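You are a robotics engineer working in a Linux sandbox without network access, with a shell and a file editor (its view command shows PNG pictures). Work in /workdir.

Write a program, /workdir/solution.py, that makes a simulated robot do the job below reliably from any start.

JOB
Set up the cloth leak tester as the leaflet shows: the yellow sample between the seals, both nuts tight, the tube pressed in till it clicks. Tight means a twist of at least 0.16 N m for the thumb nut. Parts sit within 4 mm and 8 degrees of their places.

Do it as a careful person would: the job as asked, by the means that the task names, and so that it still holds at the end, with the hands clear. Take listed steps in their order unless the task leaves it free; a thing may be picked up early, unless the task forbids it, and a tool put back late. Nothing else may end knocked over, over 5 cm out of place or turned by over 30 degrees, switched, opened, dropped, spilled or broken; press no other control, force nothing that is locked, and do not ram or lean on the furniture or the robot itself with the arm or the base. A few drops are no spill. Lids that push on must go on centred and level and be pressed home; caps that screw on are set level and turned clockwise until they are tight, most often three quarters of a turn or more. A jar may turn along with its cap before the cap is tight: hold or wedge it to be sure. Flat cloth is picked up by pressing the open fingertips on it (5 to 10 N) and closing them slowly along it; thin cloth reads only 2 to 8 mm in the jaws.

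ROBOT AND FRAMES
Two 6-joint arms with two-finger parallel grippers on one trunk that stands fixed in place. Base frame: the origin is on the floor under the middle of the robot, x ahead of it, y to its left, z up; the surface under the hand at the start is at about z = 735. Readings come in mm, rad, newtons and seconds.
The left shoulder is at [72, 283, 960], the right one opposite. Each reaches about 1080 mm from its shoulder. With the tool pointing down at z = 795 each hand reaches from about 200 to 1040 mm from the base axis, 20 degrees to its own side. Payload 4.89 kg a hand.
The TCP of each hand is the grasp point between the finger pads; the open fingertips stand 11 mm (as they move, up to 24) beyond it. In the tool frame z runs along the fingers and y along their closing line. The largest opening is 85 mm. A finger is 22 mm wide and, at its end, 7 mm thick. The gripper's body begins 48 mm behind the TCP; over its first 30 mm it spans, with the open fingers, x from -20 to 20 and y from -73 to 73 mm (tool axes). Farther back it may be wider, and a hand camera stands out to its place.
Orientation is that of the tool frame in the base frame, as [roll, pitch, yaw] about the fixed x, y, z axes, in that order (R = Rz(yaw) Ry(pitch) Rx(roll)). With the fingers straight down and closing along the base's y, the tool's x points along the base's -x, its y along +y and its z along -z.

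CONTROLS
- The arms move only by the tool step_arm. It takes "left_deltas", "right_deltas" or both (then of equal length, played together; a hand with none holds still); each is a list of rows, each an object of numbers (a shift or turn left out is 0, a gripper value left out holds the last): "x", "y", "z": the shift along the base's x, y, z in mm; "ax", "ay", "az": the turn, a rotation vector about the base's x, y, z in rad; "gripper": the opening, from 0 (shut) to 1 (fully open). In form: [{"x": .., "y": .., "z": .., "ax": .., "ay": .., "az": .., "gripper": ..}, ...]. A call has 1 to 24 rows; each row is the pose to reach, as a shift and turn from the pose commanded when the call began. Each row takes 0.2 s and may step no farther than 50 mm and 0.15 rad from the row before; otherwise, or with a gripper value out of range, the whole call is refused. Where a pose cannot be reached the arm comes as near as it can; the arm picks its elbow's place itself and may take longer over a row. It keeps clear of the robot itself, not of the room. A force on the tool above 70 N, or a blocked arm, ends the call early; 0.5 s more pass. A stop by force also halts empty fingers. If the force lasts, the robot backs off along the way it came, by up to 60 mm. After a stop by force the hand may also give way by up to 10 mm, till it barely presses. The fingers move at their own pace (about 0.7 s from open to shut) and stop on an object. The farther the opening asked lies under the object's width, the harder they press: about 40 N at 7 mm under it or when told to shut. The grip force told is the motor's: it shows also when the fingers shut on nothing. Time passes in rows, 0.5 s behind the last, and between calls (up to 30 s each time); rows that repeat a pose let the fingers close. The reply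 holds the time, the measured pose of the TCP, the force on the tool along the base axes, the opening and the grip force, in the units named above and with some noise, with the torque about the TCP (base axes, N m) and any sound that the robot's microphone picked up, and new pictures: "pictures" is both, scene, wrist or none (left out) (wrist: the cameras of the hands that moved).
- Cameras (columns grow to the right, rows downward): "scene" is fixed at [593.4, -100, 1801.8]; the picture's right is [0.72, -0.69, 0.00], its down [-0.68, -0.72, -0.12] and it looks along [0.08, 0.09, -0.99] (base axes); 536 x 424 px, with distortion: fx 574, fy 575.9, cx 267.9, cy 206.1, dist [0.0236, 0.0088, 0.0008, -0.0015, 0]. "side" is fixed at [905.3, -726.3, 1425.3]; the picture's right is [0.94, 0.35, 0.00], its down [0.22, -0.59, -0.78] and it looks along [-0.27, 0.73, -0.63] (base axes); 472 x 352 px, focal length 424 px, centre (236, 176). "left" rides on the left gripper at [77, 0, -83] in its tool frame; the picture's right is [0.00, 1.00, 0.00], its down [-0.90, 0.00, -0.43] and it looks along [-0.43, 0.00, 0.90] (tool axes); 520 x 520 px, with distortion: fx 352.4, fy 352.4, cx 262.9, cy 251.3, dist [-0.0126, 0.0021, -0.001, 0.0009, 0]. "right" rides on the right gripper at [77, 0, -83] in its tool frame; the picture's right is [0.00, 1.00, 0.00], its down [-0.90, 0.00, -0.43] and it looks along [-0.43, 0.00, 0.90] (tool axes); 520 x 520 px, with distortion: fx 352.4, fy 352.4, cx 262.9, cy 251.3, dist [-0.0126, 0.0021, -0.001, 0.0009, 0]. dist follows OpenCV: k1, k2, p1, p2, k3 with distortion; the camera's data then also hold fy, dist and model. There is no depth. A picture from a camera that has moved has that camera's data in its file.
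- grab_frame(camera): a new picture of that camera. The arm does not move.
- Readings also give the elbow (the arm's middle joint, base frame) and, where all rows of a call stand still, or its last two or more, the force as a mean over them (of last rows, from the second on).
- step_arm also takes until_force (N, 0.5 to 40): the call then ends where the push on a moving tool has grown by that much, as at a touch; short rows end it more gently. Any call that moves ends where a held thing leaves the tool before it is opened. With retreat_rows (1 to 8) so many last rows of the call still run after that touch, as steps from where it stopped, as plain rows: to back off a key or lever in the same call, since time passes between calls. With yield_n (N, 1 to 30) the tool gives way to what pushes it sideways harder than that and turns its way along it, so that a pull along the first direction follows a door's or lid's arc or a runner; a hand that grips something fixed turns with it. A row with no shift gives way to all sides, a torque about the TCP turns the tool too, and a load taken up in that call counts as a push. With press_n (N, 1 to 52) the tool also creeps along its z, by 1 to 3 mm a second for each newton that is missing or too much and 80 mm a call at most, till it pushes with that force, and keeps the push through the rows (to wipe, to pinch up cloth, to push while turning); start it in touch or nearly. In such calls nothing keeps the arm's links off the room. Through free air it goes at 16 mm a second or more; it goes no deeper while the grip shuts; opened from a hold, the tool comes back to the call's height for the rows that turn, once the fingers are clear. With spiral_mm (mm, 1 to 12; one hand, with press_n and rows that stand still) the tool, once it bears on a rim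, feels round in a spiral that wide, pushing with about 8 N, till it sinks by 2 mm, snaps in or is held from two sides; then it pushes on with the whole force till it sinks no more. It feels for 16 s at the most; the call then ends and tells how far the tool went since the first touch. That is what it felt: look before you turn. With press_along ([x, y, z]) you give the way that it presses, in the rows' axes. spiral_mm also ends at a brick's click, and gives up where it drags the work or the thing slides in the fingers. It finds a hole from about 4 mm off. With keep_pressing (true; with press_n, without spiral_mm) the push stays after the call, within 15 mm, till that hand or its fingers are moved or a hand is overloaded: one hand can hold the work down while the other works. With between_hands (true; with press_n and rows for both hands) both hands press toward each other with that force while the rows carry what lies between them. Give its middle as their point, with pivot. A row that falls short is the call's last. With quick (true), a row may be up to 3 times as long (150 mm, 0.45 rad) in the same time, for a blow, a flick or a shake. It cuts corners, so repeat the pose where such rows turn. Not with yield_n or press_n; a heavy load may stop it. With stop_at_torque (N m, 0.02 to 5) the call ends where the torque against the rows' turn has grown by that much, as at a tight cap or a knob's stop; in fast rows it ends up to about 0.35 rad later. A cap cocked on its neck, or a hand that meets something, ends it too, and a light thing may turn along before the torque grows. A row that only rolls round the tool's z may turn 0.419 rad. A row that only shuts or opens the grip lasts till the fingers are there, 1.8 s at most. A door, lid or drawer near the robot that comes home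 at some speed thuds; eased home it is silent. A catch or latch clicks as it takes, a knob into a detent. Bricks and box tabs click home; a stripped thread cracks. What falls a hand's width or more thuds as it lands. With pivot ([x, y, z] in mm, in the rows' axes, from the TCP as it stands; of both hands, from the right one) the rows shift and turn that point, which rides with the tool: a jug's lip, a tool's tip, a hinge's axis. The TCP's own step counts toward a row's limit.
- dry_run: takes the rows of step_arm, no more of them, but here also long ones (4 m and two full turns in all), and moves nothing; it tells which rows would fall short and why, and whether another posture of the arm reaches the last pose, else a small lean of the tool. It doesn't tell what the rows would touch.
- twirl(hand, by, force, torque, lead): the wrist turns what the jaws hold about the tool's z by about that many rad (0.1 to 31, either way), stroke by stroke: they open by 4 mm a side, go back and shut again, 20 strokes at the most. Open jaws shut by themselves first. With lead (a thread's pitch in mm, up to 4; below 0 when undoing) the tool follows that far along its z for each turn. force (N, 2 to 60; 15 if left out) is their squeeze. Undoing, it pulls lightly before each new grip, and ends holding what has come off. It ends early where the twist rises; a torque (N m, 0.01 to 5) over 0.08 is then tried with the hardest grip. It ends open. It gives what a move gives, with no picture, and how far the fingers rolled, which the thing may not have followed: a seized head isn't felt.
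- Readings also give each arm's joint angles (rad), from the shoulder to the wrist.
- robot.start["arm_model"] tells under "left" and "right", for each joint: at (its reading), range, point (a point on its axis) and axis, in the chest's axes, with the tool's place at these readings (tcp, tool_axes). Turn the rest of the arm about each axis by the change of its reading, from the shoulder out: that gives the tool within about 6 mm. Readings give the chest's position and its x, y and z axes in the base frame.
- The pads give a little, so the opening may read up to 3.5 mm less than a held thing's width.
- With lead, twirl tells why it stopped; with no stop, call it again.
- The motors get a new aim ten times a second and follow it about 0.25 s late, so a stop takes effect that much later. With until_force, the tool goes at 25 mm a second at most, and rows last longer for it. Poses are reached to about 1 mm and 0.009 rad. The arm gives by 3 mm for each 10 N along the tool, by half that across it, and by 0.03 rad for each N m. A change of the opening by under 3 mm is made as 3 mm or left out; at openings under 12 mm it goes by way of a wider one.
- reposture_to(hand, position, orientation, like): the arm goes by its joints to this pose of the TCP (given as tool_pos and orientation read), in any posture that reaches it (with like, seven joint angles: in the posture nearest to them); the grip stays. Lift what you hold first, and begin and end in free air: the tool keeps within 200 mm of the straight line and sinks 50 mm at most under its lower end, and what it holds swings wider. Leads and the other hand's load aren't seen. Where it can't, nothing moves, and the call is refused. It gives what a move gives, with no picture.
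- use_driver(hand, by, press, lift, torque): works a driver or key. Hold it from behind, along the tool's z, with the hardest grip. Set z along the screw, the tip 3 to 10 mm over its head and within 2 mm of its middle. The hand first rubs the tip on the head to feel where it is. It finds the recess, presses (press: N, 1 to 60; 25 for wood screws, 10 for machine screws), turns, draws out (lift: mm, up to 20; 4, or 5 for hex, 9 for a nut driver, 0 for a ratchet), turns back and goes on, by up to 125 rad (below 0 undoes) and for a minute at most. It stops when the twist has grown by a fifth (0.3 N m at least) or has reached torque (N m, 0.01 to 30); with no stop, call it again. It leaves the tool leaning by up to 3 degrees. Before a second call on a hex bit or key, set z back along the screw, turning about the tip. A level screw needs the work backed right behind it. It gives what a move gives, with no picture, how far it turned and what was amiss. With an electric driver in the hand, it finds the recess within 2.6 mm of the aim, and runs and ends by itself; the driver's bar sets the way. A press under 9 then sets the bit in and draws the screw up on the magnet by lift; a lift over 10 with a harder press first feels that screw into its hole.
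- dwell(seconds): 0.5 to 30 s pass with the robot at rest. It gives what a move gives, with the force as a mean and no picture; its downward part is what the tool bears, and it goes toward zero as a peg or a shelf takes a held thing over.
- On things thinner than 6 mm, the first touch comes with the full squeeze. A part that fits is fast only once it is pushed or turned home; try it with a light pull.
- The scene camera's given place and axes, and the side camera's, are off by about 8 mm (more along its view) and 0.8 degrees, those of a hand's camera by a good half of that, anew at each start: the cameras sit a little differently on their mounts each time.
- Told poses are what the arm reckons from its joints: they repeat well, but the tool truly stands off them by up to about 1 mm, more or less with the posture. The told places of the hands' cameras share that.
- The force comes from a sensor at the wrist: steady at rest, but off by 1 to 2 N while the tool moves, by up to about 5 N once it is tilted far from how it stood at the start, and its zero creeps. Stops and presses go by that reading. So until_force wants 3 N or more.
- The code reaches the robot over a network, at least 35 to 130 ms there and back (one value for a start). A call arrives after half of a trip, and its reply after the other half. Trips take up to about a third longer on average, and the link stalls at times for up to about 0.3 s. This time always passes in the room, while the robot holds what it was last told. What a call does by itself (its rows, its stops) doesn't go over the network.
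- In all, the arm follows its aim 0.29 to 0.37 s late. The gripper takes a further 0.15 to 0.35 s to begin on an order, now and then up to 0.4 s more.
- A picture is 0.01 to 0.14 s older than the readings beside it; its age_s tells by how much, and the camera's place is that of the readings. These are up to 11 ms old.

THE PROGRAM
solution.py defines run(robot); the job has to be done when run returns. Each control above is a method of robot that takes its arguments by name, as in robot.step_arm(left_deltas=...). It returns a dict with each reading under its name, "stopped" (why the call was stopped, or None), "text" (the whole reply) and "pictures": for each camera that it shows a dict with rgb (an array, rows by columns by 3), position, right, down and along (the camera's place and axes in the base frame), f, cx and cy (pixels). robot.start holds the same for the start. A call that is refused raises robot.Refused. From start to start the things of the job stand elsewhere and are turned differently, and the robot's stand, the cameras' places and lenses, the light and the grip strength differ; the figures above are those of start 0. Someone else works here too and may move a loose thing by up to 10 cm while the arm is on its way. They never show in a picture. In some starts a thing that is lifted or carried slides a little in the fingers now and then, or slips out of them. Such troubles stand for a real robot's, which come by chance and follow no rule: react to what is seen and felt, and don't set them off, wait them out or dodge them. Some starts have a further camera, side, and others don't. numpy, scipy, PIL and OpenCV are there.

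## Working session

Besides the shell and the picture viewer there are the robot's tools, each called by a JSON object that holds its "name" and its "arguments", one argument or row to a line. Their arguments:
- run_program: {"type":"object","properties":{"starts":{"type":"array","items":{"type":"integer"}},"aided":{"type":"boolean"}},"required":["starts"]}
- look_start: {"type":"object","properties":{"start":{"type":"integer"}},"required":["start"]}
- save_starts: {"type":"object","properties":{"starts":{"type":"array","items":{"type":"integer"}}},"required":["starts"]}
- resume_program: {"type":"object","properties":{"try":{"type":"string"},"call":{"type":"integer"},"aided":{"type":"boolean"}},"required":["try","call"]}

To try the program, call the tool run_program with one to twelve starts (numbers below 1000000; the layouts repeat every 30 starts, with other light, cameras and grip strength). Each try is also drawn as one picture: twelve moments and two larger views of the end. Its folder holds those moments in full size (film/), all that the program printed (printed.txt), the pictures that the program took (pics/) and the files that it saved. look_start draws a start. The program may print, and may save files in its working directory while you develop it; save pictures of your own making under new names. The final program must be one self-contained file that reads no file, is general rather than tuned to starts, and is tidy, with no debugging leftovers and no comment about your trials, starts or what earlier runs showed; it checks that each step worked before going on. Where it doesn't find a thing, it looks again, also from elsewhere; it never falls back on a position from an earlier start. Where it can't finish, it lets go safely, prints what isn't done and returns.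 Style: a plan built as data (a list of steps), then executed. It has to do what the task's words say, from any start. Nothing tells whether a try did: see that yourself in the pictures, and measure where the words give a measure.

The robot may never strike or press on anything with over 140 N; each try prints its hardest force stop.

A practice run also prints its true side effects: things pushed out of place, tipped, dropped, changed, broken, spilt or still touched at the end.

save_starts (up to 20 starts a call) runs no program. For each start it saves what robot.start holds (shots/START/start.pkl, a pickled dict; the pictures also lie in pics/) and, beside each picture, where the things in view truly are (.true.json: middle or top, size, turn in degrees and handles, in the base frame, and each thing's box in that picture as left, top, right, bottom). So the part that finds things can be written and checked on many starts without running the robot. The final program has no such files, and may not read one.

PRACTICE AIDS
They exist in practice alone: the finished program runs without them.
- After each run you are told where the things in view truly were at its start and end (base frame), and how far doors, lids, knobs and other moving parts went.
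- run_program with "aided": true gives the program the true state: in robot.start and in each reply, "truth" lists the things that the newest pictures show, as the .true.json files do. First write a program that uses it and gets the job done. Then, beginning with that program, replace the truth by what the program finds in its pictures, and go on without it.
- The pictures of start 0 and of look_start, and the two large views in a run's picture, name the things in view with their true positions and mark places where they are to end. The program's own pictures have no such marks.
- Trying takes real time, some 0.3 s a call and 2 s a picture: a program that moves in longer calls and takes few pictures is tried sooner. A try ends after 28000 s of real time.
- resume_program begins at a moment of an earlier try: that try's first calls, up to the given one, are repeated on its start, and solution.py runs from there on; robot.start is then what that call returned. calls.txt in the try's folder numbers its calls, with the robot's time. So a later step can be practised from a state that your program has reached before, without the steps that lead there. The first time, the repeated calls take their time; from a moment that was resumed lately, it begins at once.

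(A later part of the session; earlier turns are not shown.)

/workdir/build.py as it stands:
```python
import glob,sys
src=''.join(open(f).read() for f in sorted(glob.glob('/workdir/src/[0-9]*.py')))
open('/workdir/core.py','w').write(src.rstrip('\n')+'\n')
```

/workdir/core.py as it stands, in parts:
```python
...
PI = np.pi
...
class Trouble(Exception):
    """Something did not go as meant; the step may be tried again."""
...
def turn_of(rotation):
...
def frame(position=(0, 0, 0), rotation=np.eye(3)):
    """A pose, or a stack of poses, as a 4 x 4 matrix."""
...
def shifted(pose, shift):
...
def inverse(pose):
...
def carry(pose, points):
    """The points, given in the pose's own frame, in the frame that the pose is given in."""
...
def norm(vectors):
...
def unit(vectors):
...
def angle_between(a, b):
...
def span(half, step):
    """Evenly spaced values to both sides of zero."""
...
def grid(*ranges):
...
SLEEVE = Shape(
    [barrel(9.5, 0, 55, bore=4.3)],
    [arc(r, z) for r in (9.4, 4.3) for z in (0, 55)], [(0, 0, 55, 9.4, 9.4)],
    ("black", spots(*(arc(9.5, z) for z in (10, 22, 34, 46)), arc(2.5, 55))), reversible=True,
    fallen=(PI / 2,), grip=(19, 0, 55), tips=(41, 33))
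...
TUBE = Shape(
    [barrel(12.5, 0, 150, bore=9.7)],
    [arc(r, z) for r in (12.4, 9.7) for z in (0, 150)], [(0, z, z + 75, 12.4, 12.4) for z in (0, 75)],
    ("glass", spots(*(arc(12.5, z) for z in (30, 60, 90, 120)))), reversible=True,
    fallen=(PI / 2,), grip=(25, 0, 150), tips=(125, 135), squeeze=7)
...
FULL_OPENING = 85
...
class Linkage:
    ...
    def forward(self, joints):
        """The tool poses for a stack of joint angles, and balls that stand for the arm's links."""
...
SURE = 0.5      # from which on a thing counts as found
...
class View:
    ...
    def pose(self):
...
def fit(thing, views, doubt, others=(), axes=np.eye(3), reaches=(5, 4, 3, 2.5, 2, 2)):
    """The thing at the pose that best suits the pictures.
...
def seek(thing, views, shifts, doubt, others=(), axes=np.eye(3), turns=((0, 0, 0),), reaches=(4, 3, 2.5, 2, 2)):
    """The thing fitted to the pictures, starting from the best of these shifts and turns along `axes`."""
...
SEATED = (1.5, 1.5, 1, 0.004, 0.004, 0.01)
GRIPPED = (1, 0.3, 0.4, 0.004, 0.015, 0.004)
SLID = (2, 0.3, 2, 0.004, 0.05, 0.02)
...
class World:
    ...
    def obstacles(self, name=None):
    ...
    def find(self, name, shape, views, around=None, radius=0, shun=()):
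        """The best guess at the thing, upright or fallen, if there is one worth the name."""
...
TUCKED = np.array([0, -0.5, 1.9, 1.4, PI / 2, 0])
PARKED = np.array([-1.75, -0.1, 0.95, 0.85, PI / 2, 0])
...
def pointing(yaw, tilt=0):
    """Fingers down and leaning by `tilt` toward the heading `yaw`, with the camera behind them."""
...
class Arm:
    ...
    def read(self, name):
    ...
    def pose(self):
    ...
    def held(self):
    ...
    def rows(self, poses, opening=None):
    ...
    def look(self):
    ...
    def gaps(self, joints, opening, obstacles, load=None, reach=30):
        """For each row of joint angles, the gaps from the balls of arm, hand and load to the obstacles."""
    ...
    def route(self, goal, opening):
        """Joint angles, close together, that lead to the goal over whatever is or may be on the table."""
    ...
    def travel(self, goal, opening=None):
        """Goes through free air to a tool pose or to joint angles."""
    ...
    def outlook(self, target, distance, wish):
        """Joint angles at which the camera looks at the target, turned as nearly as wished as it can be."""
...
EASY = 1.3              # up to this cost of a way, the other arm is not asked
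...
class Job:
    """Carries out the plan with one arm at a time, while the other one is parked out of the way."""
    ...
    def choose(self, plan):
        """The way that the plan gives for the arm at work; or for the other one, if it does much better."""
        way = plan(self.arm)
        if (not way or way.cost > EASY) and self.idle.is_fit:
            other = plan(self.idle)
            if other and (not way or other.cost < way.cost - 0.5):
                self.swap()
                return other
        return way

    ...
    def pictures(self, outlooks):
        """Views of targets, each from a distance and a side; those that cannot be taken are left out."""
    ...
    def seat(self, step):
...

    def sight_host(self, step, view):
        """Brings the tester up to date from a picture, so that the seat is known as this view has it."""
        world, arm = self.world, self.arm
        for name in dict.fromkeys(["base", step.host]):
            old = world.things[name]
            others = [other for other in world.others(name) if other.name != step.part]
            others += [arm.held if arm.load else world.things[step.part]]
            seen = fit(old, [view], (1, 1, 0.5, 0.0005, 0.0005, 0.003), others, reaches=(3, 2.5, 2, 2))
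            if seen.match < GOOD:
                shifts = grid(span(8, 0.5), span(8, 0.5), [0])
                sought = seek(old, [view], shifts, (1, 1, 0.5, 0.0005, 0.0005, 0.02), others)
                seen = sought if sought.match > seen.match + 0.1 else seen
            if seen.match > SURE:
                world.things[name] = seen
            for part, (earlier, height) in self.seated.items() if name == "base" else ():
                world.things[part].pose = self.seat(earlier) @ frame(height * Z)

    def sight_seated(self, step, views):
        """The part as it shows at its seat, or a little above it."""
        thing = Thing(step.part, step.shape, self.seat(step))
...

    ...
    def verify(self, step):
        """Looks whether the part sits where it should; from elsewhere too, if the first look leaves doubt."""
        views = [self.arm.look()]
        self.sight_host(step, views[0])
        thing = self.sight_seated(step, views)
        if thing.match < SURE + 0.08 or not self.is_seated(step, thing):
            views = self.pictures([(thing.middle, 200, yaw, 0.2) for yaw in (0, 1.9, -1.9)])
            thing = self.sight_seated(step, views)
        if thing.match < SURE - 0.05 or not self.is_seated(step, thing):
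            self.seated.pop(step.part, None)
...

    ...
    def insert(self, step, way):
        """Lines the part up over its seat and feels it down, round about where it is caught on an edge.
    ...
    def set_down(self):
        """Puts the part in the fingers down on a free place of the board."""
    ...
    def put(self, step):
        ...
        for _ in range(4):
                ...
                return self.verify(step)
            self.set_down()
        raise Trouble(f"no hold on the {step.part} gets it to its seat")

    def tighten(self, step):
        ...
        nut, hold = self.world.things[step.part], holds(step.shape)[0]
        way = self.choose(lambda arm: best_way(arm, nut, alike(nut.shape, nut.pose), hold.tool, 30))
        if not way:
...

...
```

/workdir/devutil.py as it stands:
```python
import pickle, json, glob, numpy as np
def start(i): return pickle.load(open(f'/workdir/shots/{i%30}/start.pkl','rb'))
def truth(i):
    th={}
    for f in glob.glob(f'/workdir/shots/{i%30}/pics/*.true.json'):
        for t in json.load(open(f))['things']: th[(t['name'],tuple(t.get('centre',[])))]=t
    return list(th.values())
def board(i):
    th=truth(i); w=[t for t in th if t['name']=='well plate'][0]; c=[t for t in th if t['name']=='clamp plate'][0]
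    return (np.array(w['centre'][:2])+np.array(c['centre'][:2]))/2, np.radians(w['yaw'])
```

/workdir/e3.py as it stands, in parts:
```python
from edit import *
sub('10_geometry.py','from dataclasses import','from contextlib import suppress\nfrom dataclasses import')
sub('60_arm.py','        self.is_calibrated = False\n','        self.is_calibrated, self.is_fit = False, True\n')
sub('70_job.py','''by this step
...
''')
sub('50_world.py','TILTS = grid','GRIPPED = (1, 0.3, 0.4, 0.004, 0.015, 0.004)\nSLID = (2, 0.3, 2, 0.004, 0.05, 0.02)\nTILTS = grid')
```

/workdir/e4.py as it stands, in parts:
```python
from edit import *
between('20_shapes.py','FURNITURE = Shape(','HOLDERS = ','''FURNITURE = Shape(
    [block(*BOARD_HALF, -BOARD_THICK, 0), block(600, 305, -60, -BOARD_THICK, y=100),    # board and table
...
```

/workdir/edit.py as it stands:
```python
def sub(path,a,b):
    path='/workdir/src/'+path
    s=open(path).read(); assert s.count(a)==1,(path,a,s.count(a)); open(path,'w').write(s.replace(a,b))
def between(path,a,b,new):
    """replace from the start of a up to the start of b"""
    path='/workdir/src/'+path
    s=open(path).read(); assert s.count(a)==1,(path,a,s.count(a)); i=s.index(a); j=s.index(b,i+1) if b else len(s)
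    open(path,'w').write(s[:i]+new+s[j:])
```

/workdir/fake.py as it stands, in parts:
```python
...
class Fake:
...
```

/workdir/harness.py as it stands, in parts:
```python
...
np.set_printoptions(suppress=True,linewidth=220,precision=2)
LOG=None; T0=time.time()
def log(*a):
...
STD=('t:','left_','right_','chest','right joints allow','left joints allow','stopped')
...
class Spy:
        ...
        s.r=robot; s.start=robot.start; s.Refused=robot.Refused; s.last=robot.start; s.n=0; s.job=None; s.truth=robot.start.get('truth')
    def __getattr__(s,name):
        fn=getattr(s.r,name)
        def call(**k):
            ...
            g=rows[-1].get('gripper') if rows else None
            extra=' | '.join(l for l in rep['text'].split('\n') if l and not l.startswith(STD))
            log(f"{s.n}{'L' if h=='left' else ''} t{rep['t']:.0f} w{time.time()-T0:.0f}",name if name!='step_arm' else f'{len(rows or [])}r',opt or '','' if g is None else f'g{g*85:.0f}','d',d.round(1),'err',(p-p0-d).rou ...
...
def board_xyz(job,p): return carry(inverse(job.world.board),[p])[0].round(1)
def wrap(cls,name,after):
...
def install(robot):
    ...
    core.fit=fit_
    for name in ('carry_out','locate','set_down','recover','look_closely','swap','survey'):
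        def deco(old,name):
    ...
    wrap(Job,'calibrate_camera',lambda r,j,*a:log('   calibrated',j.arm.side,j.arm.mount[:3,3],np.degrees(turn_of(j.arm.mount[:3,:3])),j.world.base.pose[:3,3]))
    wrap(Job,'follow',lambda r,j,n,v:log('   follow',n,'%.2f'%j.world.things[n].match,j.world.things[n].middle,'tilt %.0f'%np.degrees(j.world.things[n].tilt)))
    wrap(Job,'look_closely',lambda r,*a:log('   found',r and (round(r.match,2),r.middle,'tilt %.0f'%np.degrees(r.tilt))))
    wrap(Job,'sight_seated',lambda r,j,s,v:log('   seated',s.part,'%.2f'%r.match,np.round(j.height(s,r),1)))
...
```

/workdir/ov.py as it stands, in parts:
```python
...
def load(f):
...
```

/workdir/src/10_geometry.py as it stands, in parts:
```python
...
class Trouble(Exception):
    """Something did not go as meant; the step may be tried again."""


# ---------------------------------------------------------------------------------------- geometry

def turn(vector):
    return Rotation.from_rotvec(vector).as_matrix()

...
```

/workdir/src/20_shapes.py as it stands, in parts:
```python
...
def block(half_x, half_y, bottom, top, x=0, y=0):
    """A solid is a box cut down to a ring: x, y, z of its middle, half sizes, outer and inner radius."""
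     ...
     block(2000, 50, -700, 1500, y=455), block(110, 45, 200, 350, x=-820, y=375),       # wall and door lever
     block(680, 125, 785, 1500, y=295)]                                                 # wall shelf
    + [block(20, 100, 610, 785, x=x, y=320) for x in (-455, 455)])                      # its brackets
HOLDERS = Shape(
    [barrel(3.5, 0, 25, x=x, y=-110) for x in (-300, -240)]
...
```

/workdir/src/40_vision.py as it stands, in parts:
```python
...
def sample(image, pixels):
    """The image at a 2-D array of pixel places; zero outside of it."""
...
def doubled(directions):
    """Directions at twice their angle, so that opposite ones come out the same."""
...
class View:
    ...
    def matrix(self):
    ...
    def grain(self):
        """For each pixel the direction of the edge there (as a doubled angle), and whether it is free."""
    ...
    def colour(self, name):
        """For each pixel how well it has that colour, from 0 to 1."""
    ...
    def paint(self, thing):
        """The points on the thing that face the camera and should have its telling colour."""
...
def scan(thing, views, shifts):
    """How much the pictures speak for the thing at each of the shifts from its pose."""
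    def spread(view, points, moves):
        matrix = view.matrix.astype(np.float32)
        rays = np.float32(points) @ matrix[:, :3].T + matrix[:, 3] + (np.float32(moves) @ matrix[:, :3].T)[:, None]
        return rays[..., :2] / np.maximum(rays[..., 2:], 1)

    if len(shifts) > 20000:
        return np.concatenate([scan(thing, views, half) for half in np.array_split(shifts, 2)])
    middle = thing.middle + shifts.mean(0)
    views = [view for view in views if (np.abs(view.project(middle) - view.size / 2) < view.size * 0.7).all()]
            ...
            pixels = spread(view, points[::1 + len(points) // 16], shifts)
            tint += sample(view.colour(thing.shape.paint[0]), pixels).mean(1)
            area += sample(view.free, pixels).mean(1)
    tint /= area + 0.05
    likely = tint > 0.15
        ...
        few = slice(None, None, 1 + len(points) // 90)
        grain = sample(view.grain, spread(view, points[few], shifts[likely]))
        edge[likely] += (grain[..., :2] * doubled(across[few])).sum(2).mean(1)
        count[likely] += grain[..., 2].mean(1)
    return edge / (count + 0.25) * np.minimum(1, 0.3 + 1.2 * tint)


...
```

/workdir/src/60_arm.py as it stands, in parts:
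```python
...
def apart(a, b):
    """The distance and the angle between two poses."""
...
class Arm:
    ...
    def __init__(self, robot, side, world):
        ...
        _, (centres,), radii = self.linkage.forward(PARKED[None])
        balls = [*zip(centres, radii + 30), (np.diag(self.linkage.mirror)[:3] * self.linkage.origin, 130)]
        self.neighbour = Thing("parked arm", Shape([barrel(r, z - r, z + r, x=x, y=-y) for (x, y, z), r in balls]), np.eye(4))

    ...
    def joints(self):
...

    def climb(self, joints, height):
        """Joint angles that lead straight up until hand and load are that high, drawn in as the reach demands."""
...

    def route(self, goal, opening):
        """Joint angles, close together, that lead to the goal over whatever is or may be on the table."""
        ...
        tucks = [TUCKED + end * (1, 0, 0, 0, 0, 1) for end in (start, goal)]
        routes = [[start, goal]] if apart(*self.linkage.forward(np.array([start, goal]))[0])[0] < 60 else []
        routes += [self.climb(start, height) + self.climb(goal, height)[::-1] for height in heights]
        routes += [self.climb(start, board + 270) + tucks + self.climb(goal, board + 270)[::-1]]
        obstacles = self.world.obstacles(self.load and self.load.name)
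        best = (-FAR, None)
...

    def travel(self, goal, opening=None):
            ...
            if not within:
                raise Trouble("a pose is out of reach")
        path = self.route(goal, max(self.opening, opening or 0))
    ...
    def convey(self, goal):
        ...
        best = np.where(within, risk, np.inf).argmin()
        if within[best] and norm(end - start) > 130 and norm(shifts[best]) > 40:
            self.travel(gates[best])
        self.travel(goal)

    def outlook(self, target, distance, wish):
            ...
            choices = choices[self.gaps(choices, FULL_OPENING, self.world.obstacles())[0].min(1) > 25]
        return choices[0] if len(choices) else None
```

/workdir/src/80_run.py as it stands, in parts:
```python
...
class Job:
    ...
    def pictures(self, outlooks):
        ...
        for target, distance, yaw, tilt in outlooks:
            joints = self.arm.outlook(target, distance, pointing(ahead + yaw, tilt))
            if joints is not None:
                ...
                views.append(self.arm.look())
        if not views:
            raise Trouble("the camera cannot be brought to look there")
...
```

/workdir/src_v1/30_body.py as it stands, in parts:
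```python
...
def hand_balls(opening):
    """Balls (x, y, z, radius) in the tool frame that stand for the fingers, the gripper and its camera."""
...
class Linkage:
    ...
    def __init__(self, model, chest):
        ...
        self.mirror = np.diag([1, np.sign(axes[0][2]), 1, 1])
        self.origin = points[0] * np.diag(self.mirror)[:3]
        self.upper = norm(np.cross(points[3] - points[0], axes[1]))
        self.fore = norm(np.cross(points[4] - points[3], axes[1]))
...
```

View /workdir/v/a.png

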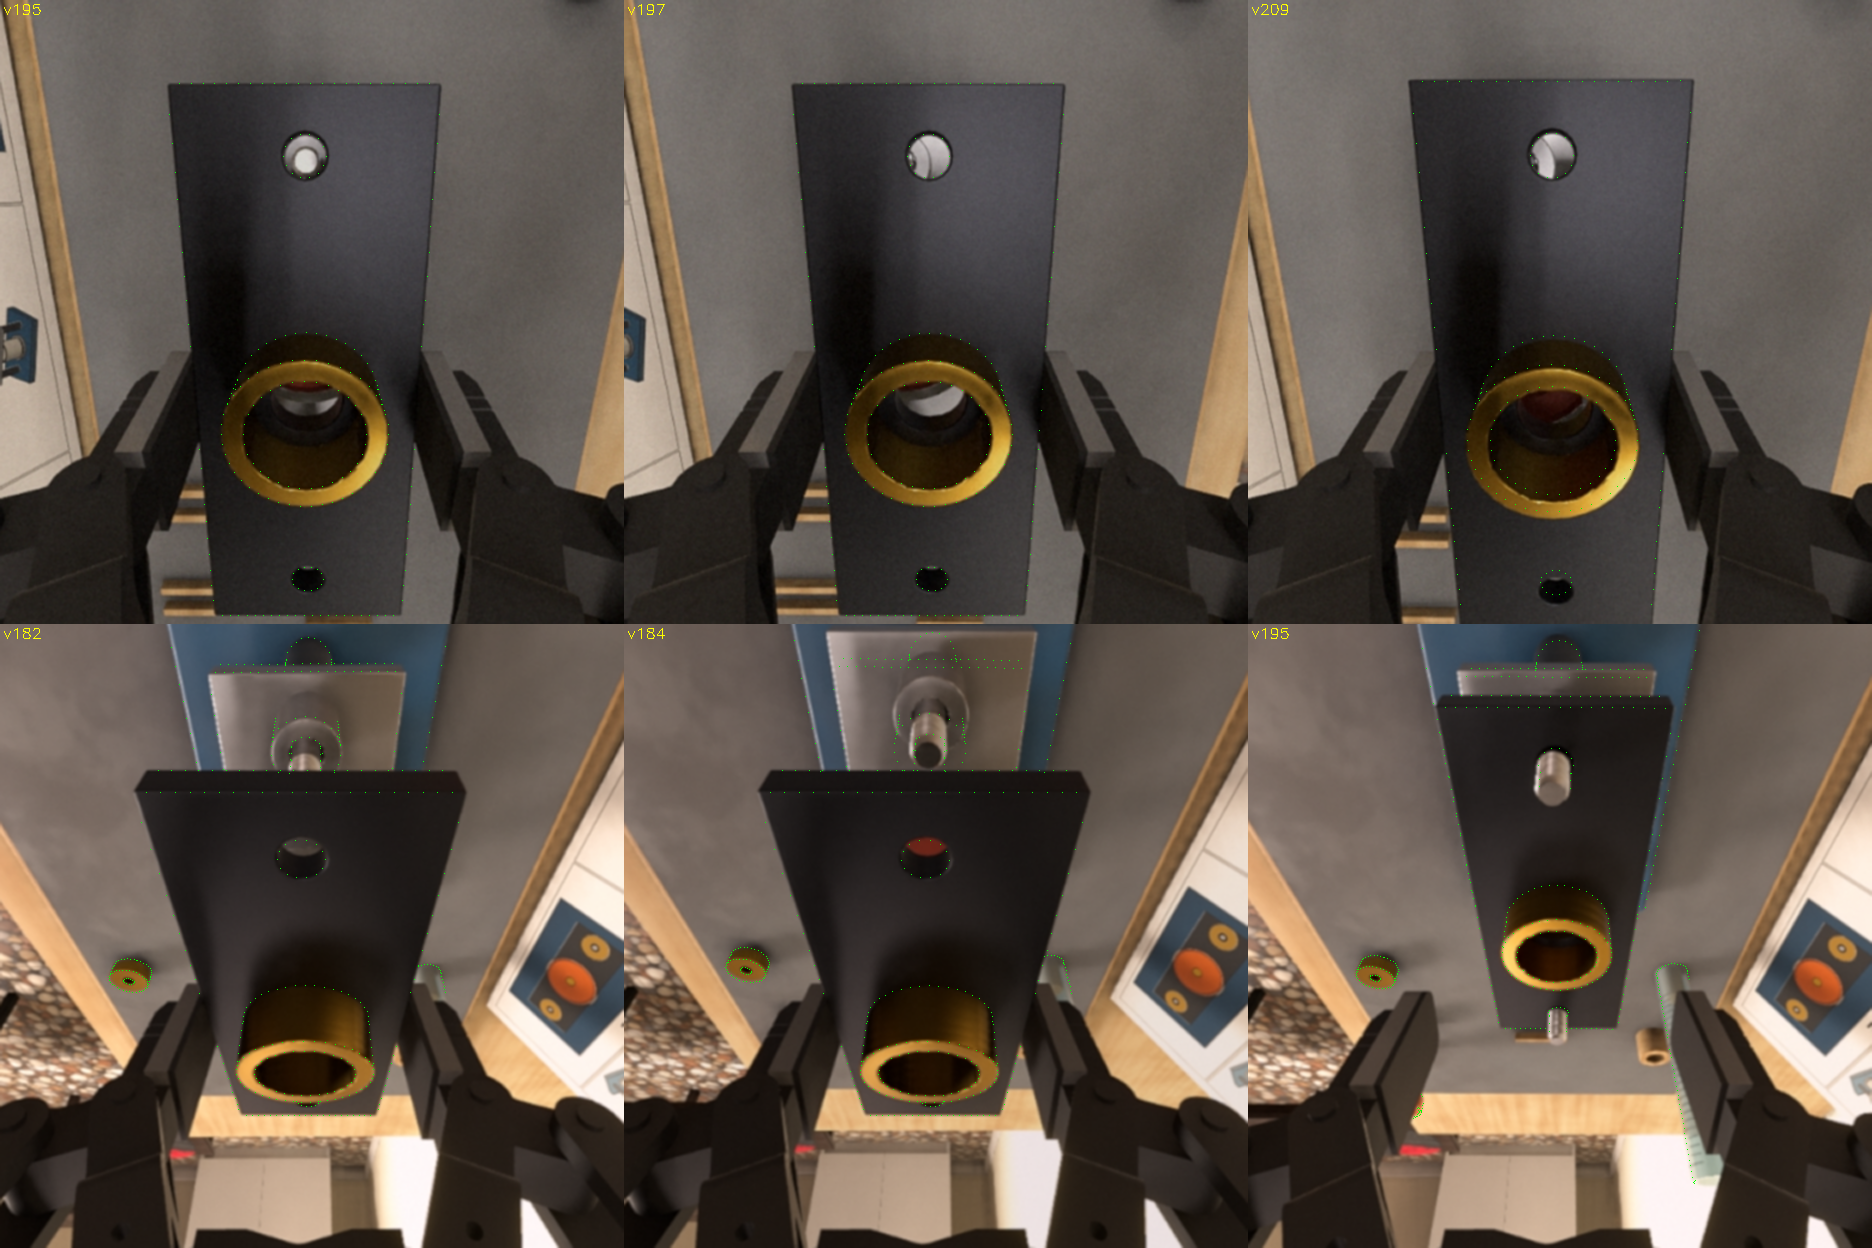

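```bash
cd /workdir && grep -h -B4 "left the tool" runs/015_start48/log.txt | grep -v "fit\[" | cut -c1-175; python3 t10.py 015_start48 015_start51 015_start55 015_start33 015_start39 015_start46 2>&1 | grep -v "clamp plate" | cut -c1-150
```

```text
50 t163 w457 4r   d [ 0.  0. 32.] err [-0.2  0.  -0.2] z 842.6 F [ 0.3 -1.  -0.2] w 18.8 26.2  
51 t164 w458 1r {'pictures': 'wrist'}  d [0. 0. 0.] err [-0.2  0.  -0.3] z 842.3 F [ 0.2 -0.9 -0.2] w 18.8 25.2  
52 t167 w461 8r   d [ 17.1 -41.4  18.1] err [0.6 0.2 0.5] z 860.9 F [ 0.6 -1.2 -0.6] w 18.8 25.7  
53 t168 w462 15r   d [89.4 89.8 83.4] err [-89.6 -89.3 -23.6] z 920.7 F [ 0.5 -0.9  0.2] w 10.0 0.0 STOP row 4: the held thing left the tool 
--
107 t324 w665 3r  g47 d [0. 0. 0.] err [-0.1  0.   0. ] z 769.6 F [-0.1 -1.3  0.3] w 56.0 25.9  
108 t326 w667 4r   d [ 0.  0. 32.] err [0.1 0.1 0.7] z 802.3 F [-0.2 -1.  -2.2] w 56.0 25.9  
109 t326 w669 1r {'pictures': 'wrist'}  d [0. 0. 0.] err [-0.1  0.  -0.1] z 802.2 F [-0.2 -1.  -2.2] w 56.0 26.6  
110 t330 w672 14r   d [  26.5 -178.7    9.1] err [ 1.1 -0.2  3.9] z 815.2 F [-0.8 -0.3 -0.1] w 47.2 0.0 STOP row 13: the held thing left the tool 
--
240 t720 w1312 4r   d [ 0.  0. 32.] err [ 0.2  0.2 -0.7] z 800.5 F [ 0.2 -1.  -2.4] w 56.0 27.6  
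241 t721 w1313 1r {'pictures': 'wrist'}  d [0. 0. 0.] err [-0.1  0.1 -0.3] z 800.2 F [-0.3 -1.  -2.5] w 56.0 28.0  
242 t723 w1316 6r   d [-24.8  13.5  18.5] err [ 0.  -0.6  0.2] z 818.9 F [ 0.6 -0.2 -3.2] w 56.0 27.7  
243 t724 w1318 17r   d [90.  90.6 90.7] err [-89.6 -89.9   6.7] z 916.3 F [-0.7 -0.3 -0.4] w 47.2 0.0 STOP row 6: the held thing left the tool heard: thud
--
569 t2073 w4748 4r   d [ 0.  0. 32.] err [-0.5  0.   0. ] z 798.4 F [ 1.  -0.9 -2.7] w 56.0 28.2  
570 t2074 w4750 1r {'pictures': 'wrist'}  d [0. 0. 0.] err [-0.1  0.  -0.2] z 798.2 F [ 1.1 -1.1 -2.9] w 56.0 27.9  
571 t2076 w4752 6r   d [-26.9  16.8  17.8] err [0.1 0.  0.3] z 816.3 F [ 0.3 -0.4 -3. ] w 56.0 27.7  
572 t2078 w4755 18r   d [89.9 90.  90.6] err [-89.6 -89.6  10.6] z 917.5 F [ 0.3 -0.6 -0.5] w 47.2 0.0 STOP row 7: the held thing left the tool 
--
662 t2441 w5628 4r   d [ 0.  0. 32.] err [0.4 0.1 0. ] z 798.4 F [ 0.2 -0.8 -3.2] w 56.0 27.4  
663 t2442 w5630 1r {'pictures': 'wrist'}  d [0. 0. 0.] err [ 0.   0.1 -0.1] z 798.3 F [ 0.4 -0.8 -2.8] w 56.0 27.7  
664 t2444 w5632 6r   d [-26.3  16.2  17.5] err [ 0.3  0.2 -0.1] z 815.7 F [ 1.  -0.8 -2.7] w 56.0 27.8  
665 t2447 w5637 18r   d [89.7 89.8 90.9] err [-18.4 -23.5  34.8] z 941.4 F [-0.3 -0.8 -0.2] w 47.2 0.1 STOP row 13: the held thing left the tool heard: thud
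--
726 t2732 w6077 1r {'pictures': 'wrist'}  d [0. 0. 0.] err [-0.1  0.1  0.1] z 809.8 F [-0.2  0.1 -3. ] w 56.0 27.3  
727 t2734 w6080 5r   d [-23.2  -5.4   1.7] err [-0.2  0.7  0. ] z 811.5 F [ 0.1 -1.3 -2.9] w 56.0 27.3  
728 t2736 w6082 15r   d [90.2 89.3 90.8] err [-90.3 -89.3 -13.7] z 888.6 F [ 0.4 -0.9 -0.5] w 47.2 0.0 STOP row 5: the held thing left the tool 
015_start48 cup off by 3 [-379. -154.   23.] tilt 0 hit 0.89 clear 0.92 n 229 tint 0.78
015_start48 sleeve 2 off by 4 [-450.  148.   -3.] tilt 90 hit 0.71 clear 0.93 n 188 tint 0.78
015_start48 follow sleeve 1 0.89 [ 694.59 -215.62  772.43] tilt 0 moved 46
015_start48 follow sleeve 2 0.77 [597.58 242.1  742.11] tilt 90 moved 3
015_start48 follow well plate 0.83 [ 673.99 -165.9   759.4 ] tilt 0 moved 16
015_start55 follow seal 2 0.89 [710.22 -38.37 750.17] tilt 0 moved 41
015_start33 follow seal 2 0.79 [ 746.78 -144.85  750.87] tilt 0 moved 85
```

```bash
cd /workdir && cat > e5.py <<'EOF'
from edit import *
between('80_run.py','    def sight_host(self, step, view):','    def sight_seated(','''    def place_tester(self, base):
        self.world.things["base"] = base
        for part, (step, height) in self.seated.items():
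            self.world.things[part].pose = self.seat(step) @ frame(height * Z)

    def sight_host(self, step, view):
        """Brings the tester up to date from a picture, so that the seat is known as this view has it."""
        world, arm = self.world, self.arm
        for name in dict.fromkeys(["base", step.host]):
            others = [other for other in world.others(name) if other.name != step.part]
            others += [arm.held if arm.load else world.things[step.part]]
            seen = fit(world.things[name], [view], STANDING, others, reaches=(3, 2.5, 2, 2))
            if seen.match > SURE and name == "base":
                self.place_tester(seen)
            elif seen.match > SURE:
                world.things[name] = seen

    def review(self, target):
        """Views of a point on the tester from three sides. The tester is sought if it is not where it was."""
        views = self.pictures([(target, 220, yaw, 0.2) for yaw in (0, 1.9, -1.9)])
        base, others = self.world.base, self.world.others("base")
        seen = seek(base, views, grid(span(5, 0.5), span(5, 0.5), [0]), STANDING, others)
        if seen.match < SURE:
            shifts, turns = grid(span(110, 1.5), span(110, 1.5), [0]), grid([0], [0], span(0.4, 0.04))
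            seen = seek(base, views, shifts, (3, 3, 0.3, 0.0005, 0.0005, 0.05), others, turns=turns)
        if seen.match > SURE:
            self.place_tester(seen)
        return views

''')
sub('80_run.py','''            views = self.pictures([(thing.middle, 200, yaw, 0.2) for yaw in (0, 1.9, -1.9)])
            thing = self.sight_seated(step, views)
''','''            thing = self.sight_seated(step, self.review(thing.middle))
''')
sub('80_run.py','''        views = [self.arm.look()]
        self.sight_host(step, views[0])
        thing = self.sight_seated(step, views)
''','''        view = self.arm.look()
        self.sight_host(step, view)
        thing = self.sight_seated(step, [view])
''')
sub('80_run.py','''            self.set_down()
        raise Trouble(f"no hold''','''            self.set_down()
            self.review(self.seat(step)[:3, 3])
        raise Trouble(f"no hold''')
sub('80_run.py','''        if (not way or way.cost > EASY) and self.idle.is_fit:
''','''        if not way or way.cost > EASY and self.idle.is_fit:
''')
sub('80_run.py','hold.tool, 30))','hold.tool, 22))')
sub('50_world.py','GRIPPED = ','STANDING = (1, 1, 0.5, 0.0005, 0.0005, 0.003)\nGRIPPED = ')
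EOF
python3 e5.py; python3 build.py; cat > t15.py <<'EOF'
import glob,ov,cProfile,pstats,re,sys,time
from core import *
np.set_printoptions(suppress=True,precision=2,linewidth=200)
fs=sorted(glob.glob('runs/015_start48/v*.pkl'),key=lambda f:int(re.findall(r'v(\d+)',f)[-1]))
fs=[f for f in fs if 53<int(re.findall(r'v(\d+)',f)[-1])<66][:3]; print(fs)
L=[ov.load(f) for f in fs]; W=L[0][2]; views=[l[1] for l in L]; around=L[0][0]['lost']['sleeve 1']
for name,shape in (('sleeve 1',SLEEVE),('x',TUBE)):
    pr=cProfile.Profile(); pr.enable(); t=W.find(name,shape,views,around,130); pr.disable(); print(t and (t.match,t.middle))
    pstats.Stats(pr).sort_stats('cumtime').print_stats(14)
EOF
OMP_NUM_THREADS=1 python3 t15.py | grep -v "^$\|Ordered\|List red" | sed 's#/workdir/##; s#/nix.*/##' | cut -c1-120
```

```text
['runs/015_start48/v057.pkl', 'runs/015_start48/v059.pkl', 'runs/015_start48/v062.pkl']
(np.float64(0.9261553547289794), array([ 694.64, -215.96,  772.44]))
         245398 function calls in 0.718 seconds
   ncalls  tottime  percall  cumtime  percall filename:lineno(function)
        1    0.000    0.000    0.718    0.718 core.py:823(find)
        1    0.013    0.013    0.718    0.718 core.py:797(search)
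       25    0.011    0.000    0.380    0.015 core.py:606(scan)
      120    0.008    0.000    0.291    0.002 core.py:472(shows)
        3    0.000    0.000    0.288    0.096 core.py:818(<genexpr>)
        2    0.000    0.000    0.288    0.144 core.py:779(refine)
     1491    0.005    0.000    0.285    0.000 core.py:310(hides)
        4    0.004    0.001    0.275    0.069 core.py:565(fit)
     1632    0.102    0.000    0.257    0.000 core.py:158(hides)
    16699    0.230    0.000    0.230    0.000 {method 'reduce' of 'numpy.ufunc' objects}
       90    0.009    0.000    0.230    0.003 core.py:488(edges)
       10    0.000    0.000    0.185    0.019 functools.py:1009(__get__)
       87    0.013    0.000    0.173    0.002 core.py:541(colour)
        2    0.000    0.000    0.123    0.061 core.py:635(seek)
(np.float64(0.374427332607078), array([ 787.96, -192.47,  772.65]))
         3381570 function calls in 32.667 seconds
   ncalls  tottime  percall  cumtime  percall filename:lineno(function)
        1    0.000    0.000   32.667   32.667 core.py:823(find)
        2    0.047    0.024   32.667   16.333 core.py:797(search)
      998    4.648    0.005   30.479    0.031 core.py:606(scan)
       10    0.000    0.000   12.851    1.285 core.py:818(<genexpr>)
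        8    0.000    0.000   12.851    1.606 core.py:779(refine)
       16    0.005    0.000   12.042    0.753 core.py:635(seek)
     5988   10.976    0.002   11.082    0.002 core.py:608(spread)
   179443    8.691    0.000    8.691    0.000 {method 'reduce' of 'numpy.ufunc' objects}
    47148    0.029    0.000    7.353    0.000 {method 'sum' of 'numpy.ndarray' objects}
    47148    0.014    0.000    7.324    0.000 _methods.py:49(_sum)
    10710    0.016    0.000    3.536    0.000 core.py:427(sample)
    10710    3.512    0.000    3.512    0.000 {remap}
     3498    0.064    0.000    2.535    0.001 core.py:480(outline)
       24    0.023    0.001    1.925    0.080 core.py:565(fit)
```

```bash
cd /workdir && cat > e6.py <<'EOF'
from edit import *
between('40_vision.py','    def spread(view, points, moves):','    if len(shifts) > 20000','''    def spread(view, points, moves):
        """For each move a row with the pixel columns of the moved points, and one with their pixel rows."""
        fixed, moved = np.float32(view.matrix @ np.c_[points, np.ones(len(points))].T), np.float32(view.matrix[:, :3] @ moves.T)
        x, y, depth = fixed[:, None] + moved[..., None]
        depth = np.maximum(depth, 1)
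        return x / depth, y / depth, cv2.INTER_LINEAR

''')
sub('40_vision.py','''            tint += sample(view.colour(thing.shape.paint[0]), pixels).mean(1)
            area += sample(view.free, pixels).mean(1)
''','''            tint += cv2.remap(view.colour(thing.shape.paint[0]), *pixels).mean(1)
            area += cv2.remap(view.free, *pixels).mean(1)
''')
between('40_vision.py','        grain = sample(view.grain, spread(','    return edge / (count','''        grain = cv2.remap(view.grain, *spread(view, points[few], shifts[likely]))
        weights = np.c_[doubled(across[few]), np.zeros(grain.shape[1])]
        edge[likely] += grain.reshape(len(grain), -1) @ np.float32(weights.ravel() / len(weights))
        count[likely] += grain[..., 2].mean(1)
''')
EOF
python3 e6.py; python3 build.py; OMP_NUM_THREADS=1 python3 t15.py | grep -v "^$\|Ordered\|List red" | sed 's#/workdir/##; s#/nix.*/##' | cut -c1-120 | tail -17
```

```text
(np.float64(0.374427332607078), array([ 787.96, -192.47,  772.65]))
         3713904 function calls in 11.004 seconds
   ncalls  tottime  percall  cumtime  percall filename:lineno(function)
        1    0.000    0.000   11.004   11.004 core.py:826(find)
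        2    0.047    0.023   11.004    5.502 core.py:800(search)
      998    0.438    0.000    8.857    0.009 core.py:606(scan)
       10    0.000    0.000    5.101    0.510 core.py:821(<genexpr>)
        8    0.000    0.000    5.101    0.638 core.py:782(refine)
       16    0.004    0.000    4.285    0.268 core.py:638(seek)
    10710    3.345    0.000    3.345    0.000 {remap}
     3498    0.058    0.000    2.172    0.001 core.py:480(outline)
       24    0.022    0.001    1.899    0.079 core.py:565(fit)
     5988    1.521    0.000    1.824    0.000 core.py:608(spread)
    14262    0.741    0.000    1.702    0.000 core.py:158(hides)
     3498    0.279    0.000    1.639    0.000 core.py:173(outline)
      504    0.061    0.000    1.616    0.003 core.py:488(edges)
    10764    0.037    0.000    1.587    0.000 core.py:310(hides)
```

```bash
cd /workdir && python3 - <<'EOF'
s=open('harness.py').read()
s=s.replace("""            s.n+=1
""","""            s.n+=1
            if DROP: s.meddle(name,k)
""")
s=s.replace("""    def __getattr__(s,name):""","""    def meddle(s,name,k):
        '''practice only: opens the fingers part way through a carry'''
        arm=s.job.arm
        if not arm.load: s.left=None; return
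        if name!='step_arm' or len(k)>1: return
        if s.__dict__.get('left') is None:
            rng=s.__dict__.setdefault('rng',np.random.default_rng(int(s.start['pictures']['scene']['rgb'].sum())+SEED))
            seen=s.__dict__.setdefault('seen',set()); n=arm.load.name
            p=DROP.get(n.split()[0],DROP.get('*',0)) if n not in seen else 0; seen.add(n)
            s.left=rng.uniform(40,340) if rng.random()<p else 1e9
        rows=k[arm.side+'_deltas']; P=np.array([[0,0,0]]+[[r[a] for a in 'xyz'] for r in rows]); gone=np.cumsum(norm(np.diff(P,axis=0)))
        if gone[-1]>s.left:
            i=int(np.searchsorted(gone,s.left)); del rows[i+2:]
            for r in rows[max(i-1,0):]: r['gripper']=min(arm.load.shape.grip[0]+12,85)/85
            rows+=[dict(rows[-1])]*min(2,24-len(rows))
            log('   DROP',arm.load.name,'at',board_xyz(s.job,arm.held.middle+P[min(i+1,len(P)-1)]))
        s.left-=gone[-1]
    def __getattr__(s,name):""")
s=s.replace("LOG=None;","DROP={}; SEED=0\nLOG=None;")
s=s.replace("'swap','survey')","'swap','survey','review')")
s=s.replace("    wrap(Job,'follow'","    wrap(Job,'plan_pick',lambda r,j,st:log('   pick',j.arm.side,'cost %.1f'%r.cost,'hand tilt %.0f'%np.degrees(angle_between(r.lane[0][:3,2],-Z)),'hold tilt %.0f'%np.degrees(angle_between(r.lane[0][:3,2],-r.pose[:3,2]))) if r.cost>0.9 else 0)\n    wrap(Job,'follow'",1)
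s=s.replace("log('   found',r and (round(r.match,2),r.middle,'tilt %.0f'%np.degrees(r.tilt))))","log('   found',r and '%.2f %s tilt %.0f'%(r.match,board_xyz(a[0],r.middle),np.degrees(r.tilt))))")
s=s.replace("log('   follow',n,'%.2f'%j.world.things[n].match,j.world.things[n].middle,","log('   follow',n,'%.2f'%j.world.things[n].match,board_xyz(j,j.world.things[n].middle),")
s=s.replace("if l and not l.startswith(STD))","if l and not l.startswith(STD+('stops so','hardest')))")
open('harness.py','w').write(s)
EOF
cat > solution.py <<'EOF'
import sys; sys.path.insert(0,'/workdir')
import core, harness
harness.DROP.update({'*':0.55,'well':0.3,'clamp':0.3})
def run(robot):
    core.run(harness.install(robot))
EOF
export OMP_NUM_THREADS=1; (python3 fake.py $(seq 0 14) > o1.txt 2>&1 &) ; python3 fake.py $(seq 15 29) > o2.txt 2>&1; sleep 15; cat o1.txt o2.txt | grep -v missing | grep -v "4, 10. rrrrrrrrrrrrrrrr"; cat > t16.py <<'EOF'
# clearance of the parking moves
from fake import *
for i in range(30):
    f=Fake(i); f.shape=None; J=f.job=Job(f); W=t6.world(i); J.world.board[:]=W.board; J.world.things=W.things; out=[]
    for arm,goal in ((J.idle,PARKED),(J.arm,PARKED),(J.idle,None),(J.idle,PARKED),(J.arm,None)):
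        if goal is None: goal=arm.outlook(W.base.middle,420,pointing(turn_of(W.board[:3,:3])[2]+PI/2))
        path=arm.route(goal,85); out.append('%.0f/%d'%(arm.gaps(path,85,J.world.obstacles(),reach=200)[0].min(),len(path))); arm.travel(goal)
    print(i,*out,end=' | ')
EOF
python3 t16.py | grep -v "^missing"
```

```text
Traceback (most recent call last):
  File "/workdir/fake.py", line 44, in <module>
    for i in map(int,sys.argv[1:]): _cal.n.clear(); dry(i)
                                                    ~~~^^^
  File "/workdir/fake.py", line 27, in dry
    J.idle.travel(PARKED); n=[len(J.survey(k)) for k in (0,1)]
    ~~~~~~~~~~~~~^^^^^^^^
  File "/workdir/core.py", line 1045, in travel
    path = self.route(goal, max(self.opening, opening or 0))
  File "/workdir/core.py", line 1036, in route
    raise Trouble("there is no clear way for the arm")
core.Trouble: there is no clear way for the arm
Traceback (most recent call last):
  File "/workdir/fake.py", line 44, in <module>
    for i in map(int,sys.argv[1:]): _cal.n.clear(); dry(i)
                                                    ~~~^^^
  File "/workdir/fake.py", line 27, in dry
    J.idle.travel(PARKED); n=[len(J.survey(k)) for k in (0,1)]
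    ~~~~~~~~~~~~~^^^^^^^^
  File "/workdir/core.py", line 1045, in travel
    path = self.route(goal, max(self.opening, opening or 0))
  File "/workdir/core.py", line 1036, in route
    raise Trouble("there is no clear way for the arm")
core.Trouble: there is no clear way for the armTraceback (most recent call last):
  File "/workdir/t16.py", line 7, in <module>
    path=arm.route(goal,85); out.append('%.0f/%d'%(arm.gaps(path,85,J.world.obstacles(),reach=200)[0].min(),len(path))); arm.travel(goal)
  File "/workdir/core.py", line 1036, in route
    raise Trouble("there is no clear way for the arm")
core.Trouble: there is no clear way for the arm
```

```bash
cd /workdir && cat > t17.py <<'EOF'
from fake import *
np.set_printoptions(suppress=True,precision=2,linewidth=200)
for i in range(30):
    f=Fake(i); f.shape=None; J=f.job=Job(f); W=t6.world(i); J.world.board[:]=W.board; J.world.things=W.things; arm=J.idle
    try: arm.route(PARKED,85); continue
    except Trouble: pass
    start=arm.joints; tucks=[TUCKED + end * (1, 0, 0, 0, 0, 1) for end in (start, PARKED)]
    route=[start]+tucks+[PARKED]; print(i,start,carry(inverse(W.board),[arm.pose[:3,3]]))
    for a,b in zip(route,route[1:]):
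        path=np.linspace(a,b,30)
        print('   ',[(o.name,int(arm.gaps(path,85,[o],reach=100)[0].min())) for o in W.obstacles()[:4]],int(arm.gaps(path,85,[],reach=100)[0].min()))
T,c,r=arm.linkage.forward(np.array([TUCKED,PARKED,TUCKED+PARKED*(1,0,0,0,0,0)])); print(T[:,:3,3],c[:,[4,9,11]])
EOF
python3 t17.py | grep -v "^missing" | head -40
```

```text
0 [-0.09  0.31  1.42  1.74  1.57 -0.09] [[-305.33  230.23  313.7 ]]
    [('furniture', -9), ('holders', 100), ('leaflet', 100), ('trunk', 100)] 100
    [('furniture', 73), ('holders', 100), ('leaflet', 100), ('trunk', 76)] 100
    [('furniture', 100), ('holders', 100), ('leaflet', 100), ('trunk', 76)] 100
21 [-0.12  0.23  1.43  1.66  1.57 -0.12] [[-457.8  265.5  349.3]]
    [('furniture', -64), ('holders', 100), ('leaflet', 100), ('trunk', 100)] 100
    [('furniture', 100), ('holders', 100), ('leaflet', 100), ('trunk', 76)] 100
    [('furniture', 100), ('holders', 100), ('leaflet', 100), ('trunk', 76)] 100
[[ 342.46  286.01 1157.44]
 [ 129.1   790.26 1399.41]
 [ 141.5   721.82 1157.44]] [[[-143.76  420.   1332.88]
  [ 242.49  432.   1399.51]
  [ 230.49  286.01 1399.51]]

 [[  67.56  378.25 1382.79]
  [   3.27  665.87 1641.48]
  [ 149.06  680.08 1641.48]]

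 [[  96.32  219.5  1332.88]
  [  15.66  597.43 1399.51]
  [ 161.46  611.65 1399.51]]]
```

```bash
cd /workdir && cat > e7.py <<'EOF'
from edit import *
sub('20_shapes.py','''    + [block(20, 100, 610, 785, x=x, y=320) for x in (-455, 455)])                      # its brackets
''','''    + [block(15, out, 600 + 2 * out - 30, 800, x=x, y=420 - out)                        # its brackets
       for x in (-455, 455) for out in (25, 50, 75, 100)])
''')
between('60_arm.py','    def climb(self, joints, height):','    def route(','''    def climb(self, joints, height, draw_in=0):
        """Joint angles that lead straight up until hand and load are that high, and then toward the shoulder."""
        pose = self.linkage.forward(joints[None])[0][0]
        points = hand_balls(0)[:, :3]
        if self.load:
            points = np.vstack([points, carry(self.load.pose, self.load.shape.hull)])
        inward = unit((self.linkage.shoulder - pose[:3, 3]) * (1, 1, 0))
        ups = np.linspace(0, max(height - carry(pose, points)[:, 2].min(), 0), 7)[1:]
        steps = [joints]
        for up, least in [(up, 0) for up in ups] + [(ups[-1], least) for least in range(50, draw_in, 50)]:
            choices, within = self.linkage.joints(shifted(pose, up * Z + np.outer(np.arange(least, 300, 5), inward)))
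            steps += list(choices[within & (np.abs(choices[:, 5] - joints[5]) < 1)][:1])
        return steps

''')
sub('60_arm.py','''        routes += [self.climb(start, board + 270) + tucks + self.climb(goal, board + 270)[::-1]]
''','''        routes += [self.climb(start, board + 270, draw_in) + tucks + self.climb(goal, board + 270, draw_in)[::-1]
                   for draw_in in (0, 200)]
''')
sub('60_arm.py','(np.diag(self.linkage.mirror)[:3] * self.linkage.origin, 130)]','(self.linkage.shoulder, 130)]')
sub('30_body.py','''        self.origin = points[0] * np.diag(self.mirror)[:3]
''','''        self.shoulder, self.origin = points[0], points[0] * np.diag(self.mirror)[:3]
''')
EOF
python3 e7.py; python3 build.py; export OMP_NUM_THREADS=1; python3 t16.py | grep -v "^missing" | tr -d '\n'; echo;  (python3 fake.py $(seq 0 14) > o1.txt 2>&1 &) ; python3 fake.py $(seq 15 29) > o2.txt 2>&1; sleep 15; cat o1.txt o2.txt | grep -v missing | grep -v "4, 10. rrrrrrrrrrrrrrrr"
```

```text
0 73/256 200/144 73/349 73/349 193/163 | 1 73/177 200/128 15/220 15/220 182/95 | 2 77/272 200/136 77/350 77/350 186/156 | 3 77/261 200/137 77/349 77/349 193/159 | 4 68/153 80/149 77/314 77/314 66/169 | 5 77/269 200/143 77/350 77/350 186/156 | 
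3 [4, 10] rrrrlllrrrrrrrrr t542 [5, 7]
25 [4, 10] rrrrlllllllllllr t543 [5, 7]Traceback (most recent call last):
  File "/workdir/t16.py", line 7, in <module>
    path=arm.route(goal,85); out.append('%.0f/%d'%(arm.gaps(path,85,J.world.obstacles(),reach=200)[0].min(),len(path))); arm.travel(goal)
  File "/workdir/core.py", line 1039, in route
    raise Trouble("there is no clear way for the arm")
core.Trouble: there is no clear way for the arm
```

```bash
cd /workdir && cat > e8.py <<'EOF'
from edit import *
sub('20_shapes.py','block(680, 125, 785, 1500, y=295)] ','block(700, 135, 770, 1500, y=285)] ')
sub('20_shapes.py','block(15, out, 600 + 2 * out - 30, 800','block(25, out, 560 + 2 * out, 800')
sub('20_shapes.py','x=x, y=420 - out)                        #','x=x, y=410 - out)                             #')
between('60_arm.py','        routes = [[start, goal]] if','        routes += [self.climb(start, board + 270, draw_in)','''        routes = [[start, goal]] if apart(*self.linkage.forward(np.array([start, goal]))[0])[0] < 60 else []
        if np.abs([start, goal] - PARKED).max(1).min() > 0.1:
            routes += [self.climb(start, height) + self.climb(goal, height)[::-1] for height in heights]
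''')
EOF
python3 e8.py; python3 build.py; cat > t16.py <<'EOF'
# clearance of the parking moves
from fake import *
np.set_printoptions(suppress=True,precision=2,linewidth=200)
for i in range(30):
    f=Fake(i); f.shape=None; J=f.job=Job(f); W=t6.world(i); J.world.board[:]=W.board; J.world.things=W.things; out=[]
    for arm,goal in ((J.idle,PARKED),(J.arm,PARKED),(J.idle,None),(J.idle,PARKED),(J.arm,None)):
        if goal is None: goal=arm.outlook(W.base.middle,420,pointing(turn_of(W.board[:3,:3])[2]+PI/2))
        if goal is None: out.append('-'); continue
        try: path=arm.route(goal,85)
        except Trouble: out.append('FAIL'); print(arm.side,arm.joints,goal); continue
        g=[arm.gaps(path,85,[o],reach=99)[0].min() for o in J.world.obstacles()]
        out.append('%.0f'%min(g)+(J.world.obstacles()[np.argmin(g)].name if min(g)<22 else '')); arm.travel(goal)
    print(i,*out,end=' | ')
EOF
export OMP_NUM_THREADS=1; python3 t16.py | grep -v "^missing" | tr -d '\n'
```

```text
0 53 77 53 53 77 | left [-1.75 -0.1   0.95  0.85  1.57 -0.  ] [1.17 0.85 0.68 1.92 1.76 0.43]1 77 77 FAIL 99 77 | 2 66 77 66 66 77 | 3 76 77 76 76 77 | 4 77 77 77 77 77 | 5 66 77 66 66 77 | left [-1.75 -0.1   0.95  0.85  1.57 -0.  ] [1.11 0.99 0.34 1.62 1.76 0.56]6 77 77 FAIL 99 77 | 7 63 77 45 45 77 | left [-1.75 -0.1   0.95  0.85  1.57  0.  ] [1.11 0.98 0.34 1.62 1.76 0.56]8 77 77 FAIL 99 77 | 9 62 77 45 45 77 | 10 54 77 54 54 77 | left [-1.75 -0.1   0.95  0.85  1.57 -0.  ] [1.17 0.85 0.68 1.92 1.76 0.43]11 77 77 FAIL 99 77 | 12 77 77 62 62 77 | 13 54 77 54 54 77 | 14 53 77 53 53 77 | left [-1.75 -0.1   0.95  0.85  1.57  0.  ] [1.17 0.85 0.68 1.92 1.76 0.43]15 77 77 FAIL 99 77 | left [-1.75 -0.1   0.95  0.85  1.57 -0.  ] [1.16 0.91 0.49 1.68 1.78 0.61]16 77 77 FAIL 99 77 | left [-1.75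 -0.1   0.95  0.85  1.57 -0.  ] [1.17 0.85 0.68 1.92 1.76 0.43]17 77 77 FAIL 99 77 | 18 63 77 45 45 77 | 19 57 77 57 57 77 | 20 54 77 54 54 77 | 21 19furniture 77 49 49 77 | 22 53 77 53 53 77 | 23 54 77 54 54 77 | 24 53 77 53 53 77 | 25 77 77 77 77 77 | left [-1.75 -0.1   0.95  0.85  1.57 -0.  ] [1.11 0.99 0.34 1.62 1.76 0.56]26 77 77 FAIL 99 77 | left [-1.75 -0.1   0.95  0.85  1.57 -0.  ] [1.11 0.99 0.34 1.62 1.76 0.56]27 77 77 FAIL 99 77 | 28 57 77 57 57 77 | 29 63 77 45 45 77 | 
```

```bash
cd /workdir && cat > e9.py <<'EOF'
from edit import *
sub('10_geometry.py','''may be tried again."""

''','''may be tried again."""


class NoWay(Trouble):
    """The arm cannot get there, and has not moved."""

''')
sub('60_arm.py','raise Trouble("there is no clear way for the arm")','raise NoWay("there is no clear way for the arm")')
sub('60_arm.py','raise Trouble("a pose is out of reach")','raise NoWay("a pose is out of reach")')
sub('60_arm.py','        return choices[0] if len(choices) else None\n','''        if not len(choices):
            raise NoWay("the camera cannot be brought there")
        return choices[0]
''')
between('80_run.py','            joints = self.arm.outlook(target','        if not views:','''            with suppress(NoWay):
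                self.arm.travel(self.arm.outlook(target, distance, pointing(ahead + yaw, tilt)), FULL_OPENING)
                views.append(self.arm.look())
''')
sub('60_arm.py','''        if within[best] and norm(end - start) > 130 and norm(shifts[best]) > 40:
            self.travel(gates[best])
''','''        if within[best] and norm(end - start) > 130 and norm(shifts[best]) > 40:
            with suppress(NoWay):
                self.travel(gates[best])
''')
EOF
python3 e9.py; python3 build.py; export OMP_NUM_THREADS=1; python3 fake.py 0 3 21 25 6 | grep -v missing; cat solution.py
```

```text
0 [4, 10] rrrrrrrrrrrrrrrr t472 [5]
3 [4, 10] rrrrlllrrrrrrrrr t544 [5, 7]
21 [4, 10] rrrrrrrrrrrrrrrr t484 [5]
25 [4, 10] rrrrlllllllllllr t548 [5, 7]
6 [4, 10] rrrrrrrrrrrrrrrr t485 [5]
import sys; sys.path.insert(0,'/workdir')
import core, harness
harness.DROP.update({'*':0.55,'well':0.3,'clamp':0.3})
def run(robot):
    core.run(harness.install(robot))
```

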